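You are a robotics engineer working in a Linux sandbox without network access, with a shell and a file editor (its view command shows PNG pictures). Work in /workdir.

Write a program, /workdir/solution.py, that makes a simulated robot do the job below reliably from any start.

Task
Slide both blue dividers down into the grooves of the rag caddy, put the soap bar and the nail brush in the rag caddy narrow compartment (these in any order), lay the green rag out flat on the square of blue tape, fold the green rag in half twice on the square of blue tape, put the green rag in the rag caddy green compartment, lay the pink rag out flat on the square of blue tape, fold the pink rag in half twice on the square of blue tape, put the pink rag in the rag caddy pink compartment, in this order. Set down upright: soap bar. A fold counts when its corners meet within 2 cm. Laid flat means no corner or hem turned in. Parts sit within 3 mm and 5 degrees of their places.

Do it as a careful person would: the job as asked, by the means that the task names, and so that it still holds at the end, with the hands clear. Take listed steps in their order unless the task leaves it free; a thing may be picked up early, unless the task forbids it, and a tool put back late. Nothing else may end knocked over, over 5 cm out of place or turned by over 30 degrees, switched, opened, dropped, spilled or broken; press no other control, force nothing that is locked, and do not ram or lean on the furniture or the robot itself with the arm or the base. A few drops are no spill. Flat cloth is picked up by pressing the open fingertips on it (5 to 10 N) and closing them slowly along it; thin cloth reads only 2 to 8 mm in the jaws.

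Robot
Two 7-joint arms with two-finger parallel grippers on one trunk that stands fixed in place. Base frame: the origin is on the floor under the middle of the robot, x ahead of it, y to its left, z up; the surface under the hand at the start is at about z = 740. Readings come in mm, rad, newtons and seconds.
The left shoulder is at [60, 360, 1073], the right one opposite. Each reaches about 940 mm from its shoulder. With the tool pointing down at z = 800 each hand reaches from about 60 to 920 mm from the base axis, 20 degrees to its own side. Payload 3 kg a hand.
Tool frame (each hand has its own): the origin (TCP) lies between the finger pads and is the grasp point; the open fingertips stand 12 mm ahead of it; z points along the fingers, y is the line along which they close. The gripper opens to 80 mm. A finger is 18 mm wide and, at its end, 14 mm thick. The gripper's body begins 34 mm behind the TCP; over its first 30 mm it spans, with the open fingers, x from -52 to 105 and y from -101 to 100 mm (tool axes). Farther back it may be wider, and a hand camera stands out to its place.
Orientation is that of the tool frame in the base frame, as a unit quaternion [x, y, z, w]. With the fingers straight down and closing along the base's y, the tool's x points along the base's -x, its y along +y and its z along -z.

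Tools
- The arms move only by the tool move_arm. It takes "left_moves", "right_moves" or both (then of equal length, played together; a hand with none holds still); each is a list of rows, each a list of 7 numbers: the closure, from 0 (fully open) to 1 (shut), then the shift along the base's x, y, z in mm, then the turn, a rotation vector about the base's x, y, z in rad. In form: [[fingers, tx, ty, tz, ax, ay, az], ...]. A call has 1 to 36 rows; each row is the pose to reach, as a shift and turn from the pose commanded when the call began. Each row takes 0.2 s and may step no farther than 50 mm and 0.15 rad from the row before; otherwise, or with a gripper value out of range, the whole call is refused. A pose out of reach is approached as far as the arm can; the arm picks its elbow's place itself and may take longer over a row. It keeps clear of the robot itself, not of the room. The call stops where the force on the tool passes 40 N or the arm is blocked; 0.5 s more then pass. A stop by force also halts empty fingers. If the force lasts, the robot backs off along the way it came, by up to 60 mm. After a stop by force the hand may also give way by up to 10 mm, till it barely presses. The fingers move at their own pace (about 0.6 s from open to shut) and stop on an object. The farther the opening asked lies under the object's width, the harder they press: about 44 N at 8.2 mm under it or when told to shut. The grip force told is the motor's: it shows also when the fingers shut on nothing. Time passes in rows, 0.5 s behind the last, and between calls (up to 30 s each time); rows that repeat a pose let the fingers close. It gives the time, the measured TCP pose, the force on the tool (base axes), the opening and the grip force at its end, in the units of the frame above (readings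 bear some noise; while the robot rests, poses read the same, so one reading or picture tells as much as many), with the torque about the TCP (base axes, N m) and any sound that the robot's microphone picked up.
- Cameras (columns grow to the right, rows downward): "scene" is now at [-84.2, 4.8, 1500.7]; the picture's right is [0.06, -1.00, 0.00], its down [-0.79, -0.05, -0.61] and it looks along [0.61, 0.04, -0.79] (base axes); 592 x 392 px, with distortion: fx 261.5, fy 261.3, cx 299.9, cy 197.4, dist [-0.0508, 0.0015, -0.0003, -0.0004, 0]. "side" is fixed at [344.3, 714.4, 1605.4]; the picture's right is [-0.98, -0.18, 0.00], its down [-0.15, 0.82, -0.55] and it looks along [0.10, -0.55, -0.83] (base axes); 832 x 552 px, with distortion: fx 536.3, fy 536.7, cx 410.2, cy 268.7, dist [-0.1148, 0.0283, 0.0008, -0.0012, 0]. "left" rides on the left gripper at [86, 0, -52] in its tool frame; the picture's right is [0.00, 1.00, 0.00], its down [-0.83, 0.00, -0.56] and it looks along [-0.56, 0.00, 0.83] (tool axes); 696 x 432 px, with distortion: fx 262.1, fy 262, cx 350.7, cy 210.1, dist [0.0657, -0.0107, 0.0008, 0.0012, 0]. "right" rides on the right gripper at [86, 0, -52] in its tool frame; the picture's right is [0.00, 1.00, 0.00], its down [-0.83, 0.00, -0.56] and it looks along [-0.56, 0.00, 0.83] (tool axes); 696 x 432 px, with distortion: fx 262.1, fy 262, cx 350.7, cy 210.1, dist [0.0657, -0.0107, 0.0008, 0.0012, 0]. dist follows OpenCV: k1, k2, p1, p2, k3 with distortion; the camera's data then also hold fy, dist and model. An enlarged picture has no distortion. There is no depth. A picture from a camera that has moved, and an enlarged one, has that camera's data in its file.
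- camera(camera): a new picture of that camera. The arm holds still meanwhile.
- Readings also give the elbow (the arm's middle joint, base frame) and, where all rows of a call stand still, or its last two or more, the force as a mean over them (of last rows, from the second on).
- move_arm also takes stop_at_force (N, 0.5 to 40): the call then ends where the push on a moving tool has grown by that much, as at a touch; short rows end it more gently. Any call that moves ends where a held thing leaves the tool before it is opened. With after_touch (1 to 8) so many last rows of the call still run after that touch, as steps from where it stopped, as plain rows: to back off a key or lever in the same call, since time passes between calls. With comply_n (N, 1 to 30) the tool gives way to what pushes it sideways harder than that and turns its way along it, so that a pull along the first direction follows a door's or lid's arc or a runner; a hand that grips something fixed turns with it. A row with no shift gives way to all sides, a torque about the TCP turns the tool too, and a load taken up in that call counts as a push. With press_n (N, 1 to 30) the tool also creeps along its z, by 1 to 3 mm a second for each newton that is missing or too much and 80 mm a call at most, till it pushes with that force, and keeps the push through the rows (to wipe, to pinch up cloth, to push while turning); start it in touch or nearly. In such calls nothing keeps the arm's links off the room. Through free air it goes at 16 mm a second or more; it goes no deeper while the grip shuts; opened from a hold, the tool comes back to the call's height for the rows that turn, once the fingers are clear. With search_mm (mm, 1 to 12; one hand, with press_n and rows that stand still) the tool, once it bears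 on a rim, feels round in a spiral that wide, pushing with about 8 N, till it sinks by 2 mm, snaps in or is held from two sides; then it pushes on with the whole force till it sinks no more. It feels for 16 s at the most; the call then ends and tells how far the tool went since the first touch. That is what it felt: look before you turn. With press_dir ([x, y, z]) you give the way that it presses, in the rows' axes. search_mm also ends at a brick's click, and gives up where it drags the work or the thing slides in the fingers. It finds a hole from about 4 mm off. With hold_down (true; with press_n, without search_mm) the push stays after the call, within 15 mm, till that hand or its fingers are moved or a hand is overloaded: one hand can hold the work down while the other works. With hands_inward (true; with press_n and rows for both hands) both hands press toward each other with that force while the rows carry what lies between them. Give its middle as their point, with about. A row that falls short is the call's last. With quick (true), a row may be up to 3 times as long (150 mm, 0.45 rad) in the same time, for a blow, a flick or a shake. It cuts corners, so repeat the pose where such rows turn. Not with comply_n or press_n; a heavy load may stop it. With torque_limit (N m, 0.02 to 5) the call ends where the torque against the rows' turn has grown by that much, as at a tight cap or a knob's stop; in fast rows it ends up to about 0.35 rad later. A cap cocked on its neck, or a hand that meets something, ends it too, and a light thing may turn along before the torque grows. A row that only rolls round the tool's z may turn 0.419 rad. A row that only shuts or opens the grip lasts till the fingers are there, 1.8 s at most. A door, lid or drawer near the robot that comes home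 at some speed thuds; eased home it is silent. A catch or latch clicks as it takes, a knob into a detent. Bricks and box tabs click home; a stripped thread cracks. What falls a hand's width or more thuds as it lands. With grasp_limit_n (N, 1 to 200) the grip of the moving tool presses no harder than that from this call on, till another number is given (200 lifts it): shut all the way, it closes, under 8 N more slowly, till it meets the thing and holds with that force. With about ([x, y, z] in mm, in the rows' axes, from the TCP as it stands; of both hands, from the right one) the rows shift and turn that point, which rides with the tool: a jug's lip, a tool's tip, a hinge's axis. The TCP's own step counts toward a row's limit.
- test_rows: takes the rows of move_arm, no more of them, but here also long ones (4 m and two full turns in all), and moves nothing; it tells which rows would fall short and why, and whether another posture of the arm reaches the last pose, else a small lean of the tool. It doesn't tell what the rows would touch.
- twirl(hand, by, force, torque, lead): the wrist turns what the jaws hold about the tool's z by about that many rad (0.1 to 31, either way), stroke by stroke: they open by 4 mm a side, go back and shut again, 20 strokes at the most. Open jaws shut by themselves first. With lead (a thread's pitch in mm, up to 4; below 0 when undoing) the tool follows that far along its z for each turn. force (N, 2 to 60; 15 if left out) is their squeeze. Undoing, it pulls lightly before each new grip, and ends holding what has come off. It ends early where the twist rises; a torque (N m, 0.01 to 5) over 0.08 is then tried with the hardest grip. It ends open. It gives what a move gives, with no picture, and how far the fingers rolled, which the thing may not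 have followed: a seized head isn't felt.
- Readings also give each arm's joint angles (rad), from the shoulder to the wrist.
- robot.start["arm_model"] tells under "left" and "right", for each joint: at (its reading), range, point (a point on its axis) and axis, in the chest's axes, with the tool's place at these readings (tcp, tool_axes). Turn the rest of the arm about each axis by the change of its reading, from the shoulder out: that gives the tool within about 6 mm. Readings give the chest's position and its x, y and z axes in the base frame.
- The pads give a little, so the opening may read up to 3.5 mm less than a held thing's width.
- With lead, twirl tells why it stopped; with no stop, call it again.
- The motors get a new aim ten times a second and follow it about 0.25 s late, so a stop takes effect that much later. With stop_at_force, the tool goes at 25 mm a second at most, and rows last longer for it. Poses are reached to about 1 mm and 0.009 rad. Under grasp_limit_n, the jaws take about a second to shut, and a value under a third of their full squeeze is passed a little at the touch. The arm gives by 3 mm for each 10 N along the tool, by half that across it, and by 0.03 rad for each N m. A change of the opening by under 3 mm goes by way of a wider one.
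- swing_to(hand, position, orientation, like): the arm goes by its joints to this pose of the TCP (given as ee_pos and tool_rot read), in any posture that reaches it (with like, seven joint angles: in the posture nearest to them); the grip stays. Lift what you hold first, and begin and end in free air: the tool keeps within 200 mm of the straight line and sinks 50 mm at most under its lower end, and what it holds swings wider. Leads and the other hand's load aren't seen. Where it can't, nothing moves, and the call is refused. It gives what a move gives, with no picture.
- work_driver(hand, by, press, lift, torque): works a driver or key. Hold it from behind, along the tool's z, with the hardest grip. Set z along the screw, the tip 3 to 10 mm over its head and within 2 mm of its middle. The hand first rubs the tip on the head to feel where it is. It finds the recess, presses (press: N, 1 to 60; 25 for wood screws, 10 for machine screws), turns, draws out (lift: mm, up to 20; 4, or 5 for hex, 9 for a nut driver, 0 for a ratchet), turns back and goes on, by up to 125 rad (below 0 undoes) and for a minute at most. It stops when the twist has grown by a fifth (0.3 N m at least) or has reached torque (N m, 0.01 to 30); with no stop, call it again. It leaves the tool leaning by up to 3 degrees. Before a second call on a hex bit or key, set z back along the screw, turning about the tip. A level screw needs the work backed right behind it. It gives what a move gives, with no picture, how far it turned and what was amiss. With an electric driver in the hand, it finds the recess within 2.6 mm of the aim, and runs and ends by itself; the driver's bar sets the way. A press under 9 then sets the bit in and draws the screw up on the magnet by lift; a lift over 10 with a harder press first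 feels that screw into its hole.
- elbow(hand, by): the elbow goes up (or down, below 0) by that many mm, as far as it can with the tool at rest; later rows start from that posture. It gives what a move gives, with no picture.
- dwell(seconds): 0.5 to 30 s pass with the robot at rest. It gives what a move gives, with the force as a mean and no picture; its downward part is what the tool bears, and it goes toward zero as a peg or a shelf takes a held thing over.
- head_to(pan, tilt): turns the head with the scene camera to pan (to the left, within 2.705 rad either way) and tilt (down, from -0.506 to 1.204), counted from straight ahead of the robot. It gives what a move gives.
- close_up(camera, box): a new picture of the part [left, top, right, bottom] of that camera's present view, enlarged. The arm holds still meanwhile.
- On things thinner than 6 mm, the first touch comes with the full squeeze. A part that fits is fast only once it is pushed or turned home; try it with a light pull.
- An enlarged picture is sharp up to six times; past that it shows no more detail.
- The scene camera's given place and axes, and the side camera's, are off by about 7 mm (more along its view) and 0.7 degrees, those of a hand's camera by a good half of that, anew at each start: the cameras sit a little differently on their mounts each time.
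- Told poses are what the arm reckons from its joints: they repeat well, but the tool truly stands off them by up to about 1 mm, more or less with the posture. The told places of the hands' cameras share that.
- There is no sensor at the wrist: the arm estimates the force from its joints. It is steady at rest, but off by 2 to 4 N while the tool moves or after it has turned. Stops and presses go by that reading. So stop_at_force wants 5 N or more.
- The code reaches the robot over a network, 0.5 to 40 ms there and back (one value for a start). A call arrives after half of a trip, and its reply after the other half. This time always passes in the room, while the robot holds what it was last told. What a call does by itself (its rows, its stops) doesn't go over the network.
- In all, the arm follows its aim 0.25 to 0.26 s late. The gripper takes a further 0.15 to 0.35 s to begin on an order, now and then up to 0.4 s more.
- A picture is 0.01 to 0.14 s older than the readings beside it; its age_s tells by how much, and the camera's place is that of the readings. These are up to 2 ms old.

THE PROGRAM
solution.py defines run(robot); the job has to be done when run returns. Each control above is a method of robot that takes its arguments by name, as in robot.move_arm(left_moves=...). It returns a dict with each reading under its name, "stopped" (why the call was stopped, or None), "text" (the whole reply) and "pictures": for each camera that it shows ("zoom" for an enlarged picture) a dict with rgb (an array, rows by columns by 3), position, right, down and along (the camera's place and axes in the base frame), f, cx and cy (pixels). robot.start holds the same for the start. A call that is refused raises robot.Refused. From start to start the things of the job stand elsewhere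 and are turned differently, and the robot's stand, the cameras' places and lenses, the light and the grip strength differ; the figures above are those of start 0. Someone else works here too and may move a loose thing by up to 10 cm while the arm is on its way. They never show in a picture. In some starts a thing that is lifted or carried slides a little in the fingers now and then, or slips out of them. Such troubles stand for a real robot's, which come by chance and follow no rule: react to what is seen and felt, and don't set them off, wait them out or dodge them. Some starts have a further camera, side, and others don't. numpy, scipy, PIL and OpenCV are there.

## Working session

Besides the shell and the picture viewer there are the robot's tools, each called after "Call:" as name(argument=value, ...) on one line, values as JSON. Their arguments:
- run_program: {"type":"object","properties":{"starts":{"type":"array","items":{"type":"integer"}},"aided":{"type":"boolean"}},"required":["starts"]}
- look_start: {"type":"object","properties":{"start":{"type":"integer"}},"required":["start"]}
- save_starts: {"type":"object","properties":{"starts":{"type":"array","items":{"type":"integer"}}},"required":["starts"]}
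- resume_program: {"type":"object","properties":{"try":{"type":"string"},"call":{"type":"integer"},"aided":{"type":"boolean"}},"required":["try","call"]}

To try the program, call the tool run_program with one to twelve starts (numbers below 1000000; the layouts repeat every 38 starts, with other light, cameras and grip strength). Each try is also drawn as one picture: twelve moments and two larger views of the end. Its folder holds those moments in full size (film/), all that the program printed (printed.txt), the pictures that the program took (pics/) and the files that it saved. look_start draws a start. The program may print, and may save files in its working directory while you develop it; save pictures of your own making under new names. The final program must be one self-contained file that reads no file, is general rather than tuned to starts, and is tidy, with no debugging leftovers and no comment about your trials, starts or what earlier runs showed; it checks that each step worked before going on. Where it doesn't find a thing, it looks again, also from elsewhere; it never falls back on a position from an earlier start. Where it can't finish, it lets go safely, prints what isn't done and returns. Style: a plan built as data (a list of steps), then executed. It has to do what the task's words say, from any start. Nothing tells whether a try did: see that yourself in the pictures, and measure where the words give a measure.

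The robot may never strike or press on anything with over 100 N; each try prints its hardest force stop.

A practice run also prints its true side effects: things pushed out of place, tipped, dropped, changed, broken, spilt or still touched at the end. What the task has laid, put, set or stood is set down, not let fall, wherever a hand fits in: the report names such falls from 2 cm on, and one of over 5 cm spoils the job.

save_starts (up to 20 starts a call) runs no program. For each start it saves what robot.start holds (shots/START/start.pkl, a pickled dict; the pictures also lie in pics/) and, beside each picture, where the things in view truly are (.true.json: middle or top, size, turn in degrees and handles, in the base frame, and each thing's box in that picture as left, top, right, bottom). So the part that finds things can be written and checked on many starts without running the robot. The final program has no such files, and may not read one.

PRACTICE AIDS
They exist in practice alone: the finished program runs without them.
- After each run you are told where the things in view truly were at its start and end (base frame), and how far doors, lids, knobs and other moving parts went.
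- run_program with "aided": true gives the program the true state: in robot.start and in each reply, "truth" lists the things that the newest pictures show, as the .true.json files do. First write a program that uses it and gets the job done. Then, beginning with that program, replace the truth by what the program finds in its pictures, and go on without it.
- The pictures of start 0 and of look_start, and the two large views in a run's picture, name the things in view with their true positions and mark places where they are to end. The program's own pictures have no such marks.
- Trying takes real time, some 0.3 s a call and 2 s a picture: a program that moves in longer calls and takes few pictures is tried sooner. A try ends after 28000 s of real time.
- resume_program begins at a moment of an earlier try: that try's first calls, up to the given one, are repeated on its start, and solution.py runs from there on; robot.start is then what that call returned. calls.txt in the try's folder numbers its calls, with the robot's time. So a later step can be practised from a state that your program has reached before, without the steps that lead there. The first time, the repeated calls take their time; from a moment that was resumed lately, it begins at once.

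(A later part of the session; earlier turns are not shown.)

View /tmp/m.png

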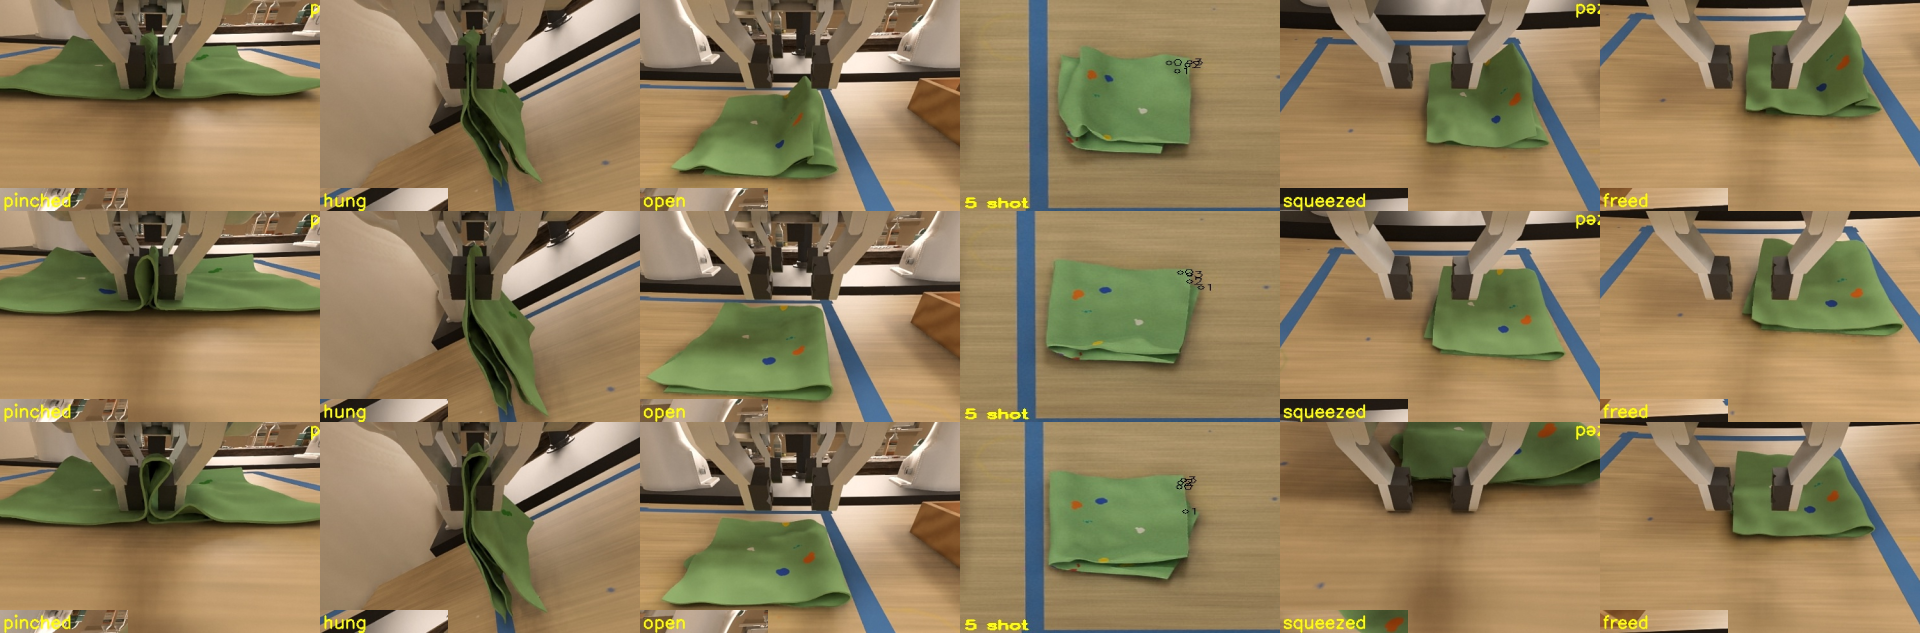

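```bash
cd /workdir; ls dev; wc -l dev/p*.py
```

```text
b.sh
build.py
bv.sh
counter
dbg.py
ik.py
ikpose.py
lg.py
lint.py
mkres.py
mont.py
off.py
offv.py
old
p1_base.py
p2_rig.py
p3_fit.py
p4_cal.py
p5_slide.py
p6_parts.py
p6_recover.py
p7_a_see.py
p7_b_hang.py
p7_c_flat.py
p7_d_fold.py
p9_plan.py
p9_run.py
pairs.py
plan_cloth.py
plan_full.py
plan_rigid.py
plan_view.py
res.sh
res_run.py
scans.py
sum.py
t_air.py
t_arm.py
t_arm2.py
t_b.py
t_brush.py
t_cal.py
t_cal2.py
t_cloth.py
t_cloth2.py
t_dls.py
t_found.py
t_hem.py
t_hem2.py
t_hull.py
t_j2.py
t_j3.py
t_jaws.py
t_m.py
t_pack.py
t_plan.py
t_s.py
t_sv.py
tr2.py
var.py
x1.py
x2.py
xlib.py
   267 dev/p1_base.py
   284 dev/p2_rig.py
   205 dev/p3_fit.py
    30 dev/p4_cal.py
   339 dev/p5_slide.py
   310 dev/p6_parts.py
   329 dev/p6_recover.py
   221 dev/p7_a_see.py
   213 dev/p7_b_hang.py
   175 dev/p7_c_flat.py
   150 dev/p7_d_fold.py
    34 dev/p9_plan.py
    54 dev/p9_run.py
    25 dev/pairs.py
    22 dev/plan_cloth.py
    35 dev/plan_full.py
    22 dev/plan_rigid.py
    32 dev/plan_view.py
  2747 total
```

```bash
cd /workdir/dev; cat p7_a_see.py p7_d_fold.py
```

```text
# ---------------------------------------------------------------- a rag on the table

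RAG = 266.0

# A tip of an outline. Its flaw is under 1 if it is square, has straight sides and is not cut short.
Corner = collections.namedtuple("Corner", "index point flaw")


class Outline:
    """A rag seen from above: its edge as points 2 mm apart, counterclockwise, and the places that it covers."""

    def __init__(self, top, mask):
        self.top = top  #D
        contour = max(cv2.findContours(mask.astype(np.uint8), cv2.RETR_EXTERNAL, cv2.CHAIN_APPROX_NONE)[0], key=len)
        edge = top.world(ndimage.gaussian_filter1d(contour[:, 0, ::-1].astype(float), 1.0, axis=0, mode="wrap"))
        if cv2.contourArea(edge.astype(np.float32), True) < 0:
            edge = edge[::-1]
        edge = np.r_[edge, edge[:1]]
        walked = np.r_[0, np.cumsum(np.linalg.norm(np.diff(edge, axis=0), axis=1))]
        self.edge = np.stack([np.interp(np.arange(0, walked[-1], 2.0), walked, edge[:, k]) for k in (0, 1)], -1)
        self.body = top.grid[mask]
        self.area = len(self.body) * top.step ** 2
        self.centre = self.body.mean(axis=0)
        self.hull = cv2.convexHull(self.edge.astype(np.float32))[:, 0].astype(float)

    def stretch(self, first, last):
        return self.edge.take(np.arange(first, last + 1), axis=0, mode="wrap")

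    def bends(self, arm):
        """How far the edge turns to the left at each point, between the points arm mm before and after it."""
        ahead = np.roll(self.edge, -int(arm / 2), axis=0) - self.edge
        behind = self.edge - np.roll(self.edge, int(arm / 2), axis=0)
        return wrap(np.arctan2(ahead[:, 1], ahead[:, 0]) - np.arctan2(behind[:, 1], behind[:, 0]))

    def covers(self, point):
        return cv2.pointPolygonTest(self.edge.astype(np.float32), tuple(map(float, point)), False) > 0

    def corners(self):
        """The tips of the outline, counterclockwise."""
        bends, corners = self.bends(24), []
        for index in np.nonzero((bends > 0.7) & (bends >= ndimage.maximum_filter1d(bends, 21, mode="wrap")))[0]:
            sides = [self.stretch(index - 19, index - 5), self.stretch(index + 5, index + 19)]
            ways = [unit(side[-5:].mean(axis=0) - side[:5].mean(axis=0)) for side in sides]
            point, flaw = self.edge[index], abs(wrap(bearing(ways[1]) - bearing(ways[0])) - QUARTER) / 0.45
            if flaw < 2:
                normals = np.array([left_of(way) for way in ways])
                crossing = np.linalg.solve(normals, [side.mean(axis=0) @ n for side, n in zip(sides, normals)])
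                cut = np.linalg.norm(self.stretch(index - 5, index + 5) - crossing, axis=1).min()
                flaw = max(flaw, cut / 6, *(np.ptp(side @ n) / 7 for side, n in zip(sides, normals)))
                point = crossing if flaw < 1 else point
            corners.append(Corner(index, point, min(flaw, 2.0)))
        return corners

    def bow(self, first, second):
        """How far the edge between two corners strays from the straight line."""
        between = self.stretch(first.index, second.index + len(self.edge) * (second.index < first.index))
        return np.abs((between - first.point) @ left_of(unit(second.point - first.point))).max()

    def hems(self):
        """Stretches of the edge that may be whole hems, as (flaw, first corner, second corner); the rag is on their left."""
        hems = []
        for first, second in itertools.permutations(self.corners(), 2):
            length, bow = norm(second.point - first.point), self.bow(first, second)
            if 222 < length < 282 and bow < 28:
                hems.append((first.flaw + second.flaw + abs(length - RAG + 4) / 15 + bow / 12, first, second))
        return hems

    def extent(self, way):
        along = self.body @ way
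        return np.percentile(along, 0.1), np.percentile(along, 99.9)


def rag_mask(job, top, colour):
    """The largest patch of the colour outside the caddy, together with the stains on it."""
    mask = top.mask(colour) & ~in_box(to_own(job.caddy.pose, top.grid), *np.add(CADDY_OUTER, 4))
    labels, count = ndimage.label(ndimage.binary_opening(mask))
    if not count:
        return mask & False
    mask = labels == 1 + np.argmax(np.bincount(labels.ravel())[1:])
    on_tape = np.abs(np.abs(to_own(job.square, top.grid)).max(axis=-1) - (TAPE_OUTER + TAPE_INNER) / 2) < 14
    stained = (np.linalg.norm(top.tint[..., :2], axis=-1) > 0.22) & ~on_tape & ~top.mask("green") & ~top.mask("pink")
    stained &= ndimage.distance_transform_edt(~mask) * top.step < 14
    labels, _ = ndimage.label(ndimage.binary_closing(mask | ndimage.binary_opening(stained, iterations=2), iterations=2))
    return ndimage.binary_fill_holes(labels == np.bincount(labels[mask]).argmax())


def sight_rag(job, colour):
    """The outline of a rag on the table, from the scene camera; None if it does not show there."""
    rig = job.rig
    rig.park()
    low, high = job.bench()
    for pan in (None, None, -0.3, 0.35, 0.06):
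        if pan is not None:
            rig.call("head_to", pan=pan, tilt=0.9)
            rig.look("scene")
        if colour not in job.rags:
            survey(job, job.caddy)
            top = TopView(rig.overview(low + (60, 0), high - (60, 150)), low - 30, high, TABLE + 10, 3.0)
            body = top.grid[rag_mask(job, top, colour)]
            if len(body) < 400:
                continue
            job.rags[colour] = body
        near = job.rags.pop(colour)
        corners = near.min(axis=0) - 45, near.max(axis=0) + 45
        top = TopView(rig.overview(*corners), *corners, TABLE + 1.5, 1.0)
        mask = rag_mask(job, top, colour)
        if mask.sum() > 4000 and not (mask[[1, -2]].any() or mask[:, [1, -2]].any()):
            outline = Outline(top, mask)
            job.rags[colour] = outline.hull
            return outline
    return None


def see_rag(job, colour):
    """The outline of a rag, which is fetched to the table first if it has fallen into the caddy."""
    for _ in range(4):
        outline = sight_rag(job, colour)
        if outline:
            return outline
        fish_out(job, colour)
    raise Trouble(f"the {colour} rag is not in sight")


def fish_out(job, colour):
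    """Pinches where the caddy shows most of the rag's colour, and lays what comes up on the table."""
    rig, caddy = job.rig, job.caddy
    place_caddy(job)
    locate(job, caddy, "left")
    top = TopView(rig.look("left"), caddy.pose[:2] - 220, caddy.pose[:2] + 220, TABLE + 20, 2.0)
    shares = ndimage.uniform_filter(1.0 * top.mask(colour), 25)
    spots = [(top.lookup(shares, caddy.spot((x, y + dy))) * (0.5 if mat == colour else 1.0), (x, y + dy))
             for mat, y in MATS.items() for x in (-45, 0, 45) for dy in (-50, 0, 50)]
    xy = caddy.spot(max(spots, key=lambda spot: spot[0] + job.chance.uniform(0, 0.3))[1])
    rig.travel("left", xy, TABLE + 85, easy_yaw("left", xy, caddy.pose[2] + QUARTER), gap=40)
    rig.go("left", height(TOUCH + FLOOR, pace=4), stop_at_force=9)
    rig.go("left", Aim(gap=0))
    rig.go("left", height(TABLE + 120, pace=20), height(TABLE + 330))
    set_down_cloth(job)


# ---------------------------------------------------------------- pinching and carrying cloth


def touch_level(pitch=0.0):
    """The height at which the fingertips press on the cloth with some 5 to 10 N."""
    return TABLE + TIP * math.cos(pitch) + 9 * abs(math.sin(pitch))


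def hover(rig, grips, gap, pitch=0.0):
    """Brings the hands down over their places, each from its own side; grips gives each hand's place and yaw."""
    paths = {}
    for hand, (xy, yaw) in grips.items():
        aside = vec(0, SIGN[hand] * 90) - 50 * heading(yaw) if pitch else vec(0, 0)
        paths[hand] = [Aim(at(eased(hand, xy + aside), TABLE + 190), yaw, pitch, 0, gap),
                       Aim(at(eased(hand, xy, 295), TABLE + 75)), Aim(at(xy, touch_level(pitch) + 18), pace=30)]
    rig.move(paths, rest=1)
    if any(norm(rig.place(hand)[:2] - xy) > 8 for hand, (xy, _) in grips.items()):
        raise Dropped


def press(rig, places, level):
    """Sets the fingertips softly on the cloth at each hand's place."""
    for _ in range(2):
        if not rig.move({h: [Aim(at(xy, level + 6), pace=6), height(level, pace=1.6)] for h, xy in places.items()}, rest=1):
            return


def pinch(rig, grips, gap, pitch=0.0, depth=0.0, good=(0.9, 80.0)):
    """Presses the open fingertips on the cloth and closes them along it, again till the opening is a good one."""
    hover(rig, grips, gap, pitch)
    hands, level = list(grips), touch_level(pitch) - depth
    for retry, shift in enumerate((0, 0, 3, -3)):
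        if retry:
            wider = gap + 4 + 2 * retry
            rig.move({h: [Aim(gap=wider if holds_cloth(rig, h) else 0), height(level + 14, pace=6), Aim(gap=wider)]
                      for h in hands}, rest=1)
        press(rig, {h: grips[h][0] + shift * left_of(heading(grips[h][1])) for h in hands}, level - 0.5 * retry)
        say(rig, 'pressed', *hands)  #D
        if rig.move({h: [Aim(gap=0)] for h in hands}):
            rig.move({h: [Aim(gap=0)] for h in hands})
        say(rig, 'pinched', *hands)  #D
        hands = [h for h in hands if not good[0] < rig.width(h) < good[1]]
        if not hands:
            return
    if not all(holds_cloth(rig, hand) for hand in hands):
        raise Dropped


def holds_cloth(rig, hand):
    return rig.gap[hand] < 1 and rig.width(hand) > 0.9


def carry(rig, paths, rest=0):
    """Moves hands that hold cloth."""
    holders = [hand for hand in paths if rig.gap[hand] < 1]
    if rig.move(paths, rest=rest) or not all(holds_cloth(rig, hand) for hand in holders):
        raise Dropped


def open_hands(rig, hands, gap):
    rig.move({h: [Aim(gap=gap)] for h in hands})
    rig.move({h: [height(rig.place(h)[2] + 30, pace=15)] for h in hands})


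def set_down_cloth(job):
    """Lays down whatever cloth the hands still hold, and opens them."""
    rig = job.rig
    holders = [hand for hand in HANDS if holds_cloth(rig, hand)]
    if len(holders) == 1 and rig.place(holders[0])[2] > TABLE + 60:
        hand = holders[0]
        open_hands(rig, [OTHER[hand]], 60)
        rig.park(OTHER[hand])
        x, y = job.station()
        rig.go(hand, height(max(rig.place(hand)[2], TABLE + 330)), Aim((650, y, TABLE + 330), facing(hand), 0, 0),
               Aim((470, y, TABLE + 35), pace=30))
    elif holders:
        rig.move({h: [Aim((None, None, min(rig.place(h)[2], TABLE + 60)), pitch=0, roll=0, pace=30)] for h in holders})
    open_hands(rig, HANDS, 40)
    rig.park()


# ---------------------------------------------------------------- folding a rag and stowing it

HALF = RAG / 2


def outline_in(job, view, colour, centre, span, z):
    """The outline of the rag, or of as much of it as a hand's picture shows, taken at the height z."""
    top = TopView(view, centre - span, centre + span, TABLE + z, 0.7)
    mask = rag_mask(job, top, colour)
    if mask.sum() < 8000:
        raise Dropped
    return Outline(top, mask)


def side_grips(corners):
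    """Where the hands pinch a flat rag in the middle of its left and right hems."""
    ends = {"left": (corners[0] + corners[3]) / 2, "right": (corners[1] + corners[2]) / 2}
    across = unit(ends["left"] - ends["right"])
    return {h: (ends[h] - SIGN[h] * 18 * across, facing(h) + wrap(bearing(across) - QUARTER)) for h in HANDS}


def fold_once(job, colour):
    """Lifts the flat rag along its middle line and lays it down doubled, with its hems away from the robot."""
    rig = job.rig
    corners = np.array([corner.point for corner in square_corners(job, job.outline)])
    rig.move({h: [Aim(at(eased(h, xy), TABLE + 190), yaw, 0, 0, 30)] for h, (xy, yaw) in side_grips(corners).items()}, rest=1)
    for hand, pair in zip(HANDS, ((0, 3), (1, 2))):
        found = outline_in(job, rig.look(hand), colour, corners.mean(axis=0), 190, 1.5).corners()
        for k in pair:
            nearest = min(found, key=lambda corner: norm(corner.point - corners[k]), default=None)
            if nearest is None or norm(nearest.point - corners[k]) > 14:
                raise Dropped
            dbg_corner(colour, corners[k], nearest.point)  #D
            if nearest.flaw < 1:
                corners[k] = (corners[k] + nearest.point) / 2
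    grips = side_grips(corners)
    half = norm(grips["left"][0] - grips["right"][0]) / 2
    pinch(rig, grips, 30, good=(0.9, 8.5))
    x, y = max(job.square[0], 440), job.station()[1]
    carry(rig, {h: [height(TABLE + 60, pace=25), height(TABLE + 155, pace=40),
                    Aim((x + 160, y + SIGN[h] * half, TABLE + 150), facing(h))] for h in HANDS})
    ramp = ((160, 132, 48), (60, 85, 30), (-45, 32, 30), (-55, 25, 10))
    carry(rig, {h: [Aim((x + dx, None, TABLE + dz), pace=pace) for dx, dz, pace in ramp] for h in HANDS})
    rig.move({h: [Aim(gap=20)] for h in HANDS})
    rig.move({h: [Aim((x - 75, None, TABLE + 50), pace=15), height(TABLE + 120)] for h in HANDS})
    job.rags[colour] = rectangle(HALF / 2 + 20, HALF, (x, y))
    job.outline = see_rag(job, colour)
    depth, length = sorted(cv2.minAreaRect(job.outline.hull.astype(np.float32))[1])
    log('   strip box', round(depth, 1), round(length, 1), round(job.outline.area / RAG ** 2, 3))  #D
    if not (HALF - 14 < depth < HALF + 9 and RAG - 12 < length < RAG + 11 and job.outline.area > 0.455 * RAG ** 2):
        dbg_strip(job.outline, colour, np.r_[job.outline.centre, 0], job.outline.body, np.zeros(2))  #D
        raise Dropped


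def hem_of_strip(outline, colour):
    """The middle of the doubled rag's far edge and that edge's slant, as a pose."""
    far = outline.edge[(outline.edge[:, 0] > outline.centre[0] + 25) & (np.abs(outline.edge[:, 1] - outline.centre[1]) < 105)]
    slant = -math.atan(np.polyfit(far[:, 1], far[:, 0], 1)[0])
    pose = np.r_[far.mean(axis=0), slant]
    own = to_own(pose, outline.body)
    sides = np.percentile(own[(own[:, 0] > -45) & (own[:, 0] < -5), 1], (1, 99))
    dbg_strip(outline, colour, pose, own, sides)  #D
    return np.r_[to_world(pose, vec(0, sides.mean())), slant]


def fold_again(job, colour):
    """Lifts the doubled rag along its short middle line and lays it down in four layers, with the fold to the left."""
    rig, hem = job.rig, hem_of_strip(job.outline, colour)
    insets = {"left": -108.0, "right": -20.0}
    yaws = {"left": 0.0, "right": math.pi}
    pinch(rig, {h: (to_world(hem, vec(insets[h], 0)), yaws[h] + hem[2]) for h in HANDS}, 56, -0.38, 2.0, (3.2, 8.5))
    y = job.square[1]
    carry(rig, {h: [height(TABLE + 60, pace=25), height(TABLE + 148, pace=35),
                    Aim((hem[0] + insets[h], y - 130, None), yaws[h], roll=-SIGN[h] * 0.5, pace=30)] for h in HANDS}, rest=2)
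    ramp = ((-130, 134, 0.5), (20, 102, 0.5), (80, 70, 0.45), (110, 32, 0.1))
    carry(rig, {h: [Aim((None, y + dy, TABLE + dz), roll=-SIGN[h] * roll, pace=25) for dy, dz, roll in ramp] for h in HANDS})
    rig.move({h: [Aim(gap=24)] for h in HANDS})
    rig.move({h: [height(TABLE + 80, roll=0, pace=20),
                  Aim((hem[0] + insets[h] - SIGN[h] * 44, y + 90 + SIGN[h] * 150, TABLE + 190))] for h in HANDS})
    job.rags[colour] = rectangle(HALF / 2, HALF / 2, (hem[0] - 64, y + 52))
    see_pack(job, colour)


def see_pack(job, colour):
    """The twice folded rag from straight above. It has to be as small and as square as it is when its corners meet."""
    centre = see_rag(job, colour).centre
    job.rig.travel("left", centre + (42, 0), TABLE + 145, 0.0, 0.59, gap=80)
    pack = outline_in(job, job.rig.look("left"), colour, centre, 120, 6)
    dbg_pack(pack, colour)  #D
    short, long = sorted(cv2.minAreaRect(pack.hull.astype(np.float32))[1])
    log('   pack box', round(short, 1), round(long, 1), 'fill', round(pack.area / short / long, 3))  #D
    if not (HALF - 14 < short < HALF + 9 and long < HALF + 16 and pack.area > 0.88 * short * long):
        raise Dropped
    return pack


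def way_in(middle, across):
    """The way along which the left hand best draws a rag into the compartment, and the hand's yaw for it."""
    def ease(way):
        yaw = easy_yaw("left", middle, bearing(way) - QUARTER, 2 * math.pi)
        room = min(min(200 * wrist_room("left", xy, yaw), reach_of("left", xy) - 300, 820 - reach_of("left", xy), 90)
                   for xy in (middle - 135 * way, middle + 60 * way))
        return room - 10 * abs(yaw), way, yaw

    return max((ease(side * heading(across)) for side in (-1, 1)), key=lambda choice: choice[0])[1:]


def stow(job, colour):
    """Takes the folded rag at its fold, draws it over the caddy's wall and lets it down in its compartment."""
    rig, caddy = job.rig, job.caddy
    locate(job, caddy, "left")
    place_caddy(job)
    for gap in (46, 56, 64):
        pack = see_pack(job, colour)
        grip = vec(np.mean(pack.extent(vec(1, 0))), pack.extent(vec(0, 1))[1] + 16 - gap / 2)
        rig.travel("left", grip, TABLE + 35, 0.0, 0.0, -0.06, gap)
        press(rig, {"left": grip}, TOUCH + 0.5)
        rig.go("left", Aim(gap=0))
        say(rig, 'pack pinched', 'left')  #D
        if rig.width("left") > 3:
            break
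        open_hands(rig, ["left"], gap)
    middle = caddy.spot((0, MATS[colour]))
    way, yaw = way_in(middle, caddy.pose[2])
    carry(rig, {"left": [Aim((None, grip[1] - 30, TABLE + 80), roll=0, pace=25), Aim((None, grip[1] - 60, TABLE + 165), pace=30),
                         height(TABLE + 205), Aim(at(middle - 135 * way, TABLE + 205), yaw, gentle=True),
                         height(TABLE + 155, pace=25)]}, rest=2)
    ramp = ((-110, 145), (-40, 105), (20, 85), (58, 60), (60, 32))
    carry(rig, {"left": [Aim(at(middle + s * way, TABLE + dz), pace=20) for s, dz in ramp]})
    rig.go("left", Aim(at(middle + 54 * way, TABLE + 32), gap=18))
    rig.go("left", height(TABLE + 90, pace=25), height(TABLE + 160, gap=80))
    job.rags.pop(colour, None)
    if not is_stowed(job, colour):
        raise Dropped


def is_stowed(job, colour):
    """Whether nothing of the rag shows on the walls round its compartment."""
    caddy, y = job.caddy, MATS[colour]
    locate(job, caddy, "left")
    view = job.rig.wide["left"]
    keep([view], 'stowed', caddy=caddy.pose, colour=colour); dbg_spread('STOWED', colour, caddy.pose, (0, y))  #D
    steps = np.arange(-80, 81, 2)
    ends = [(groove, FLOOR + 2 * DIVIDER[2]) for groove in GROOVES] + [(-196.5, RIM)]
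    walls = [lattice((-86.5, 86.5), y + steps, (RIM,))] + [lattice(steps, (end,), (z,)) for end, z in ends if abs(end - y) < 90]
    tint = view.tint(view.sample(view.project(carried(frame_of(caddy.pose), np.concatenate(walls)))[None]))
    log('   on the walls', np.count_nonzero(has_colour(tint, colour)))  #D
    return np.count_nonzero(has_colour(tint, colour)) < 12
```

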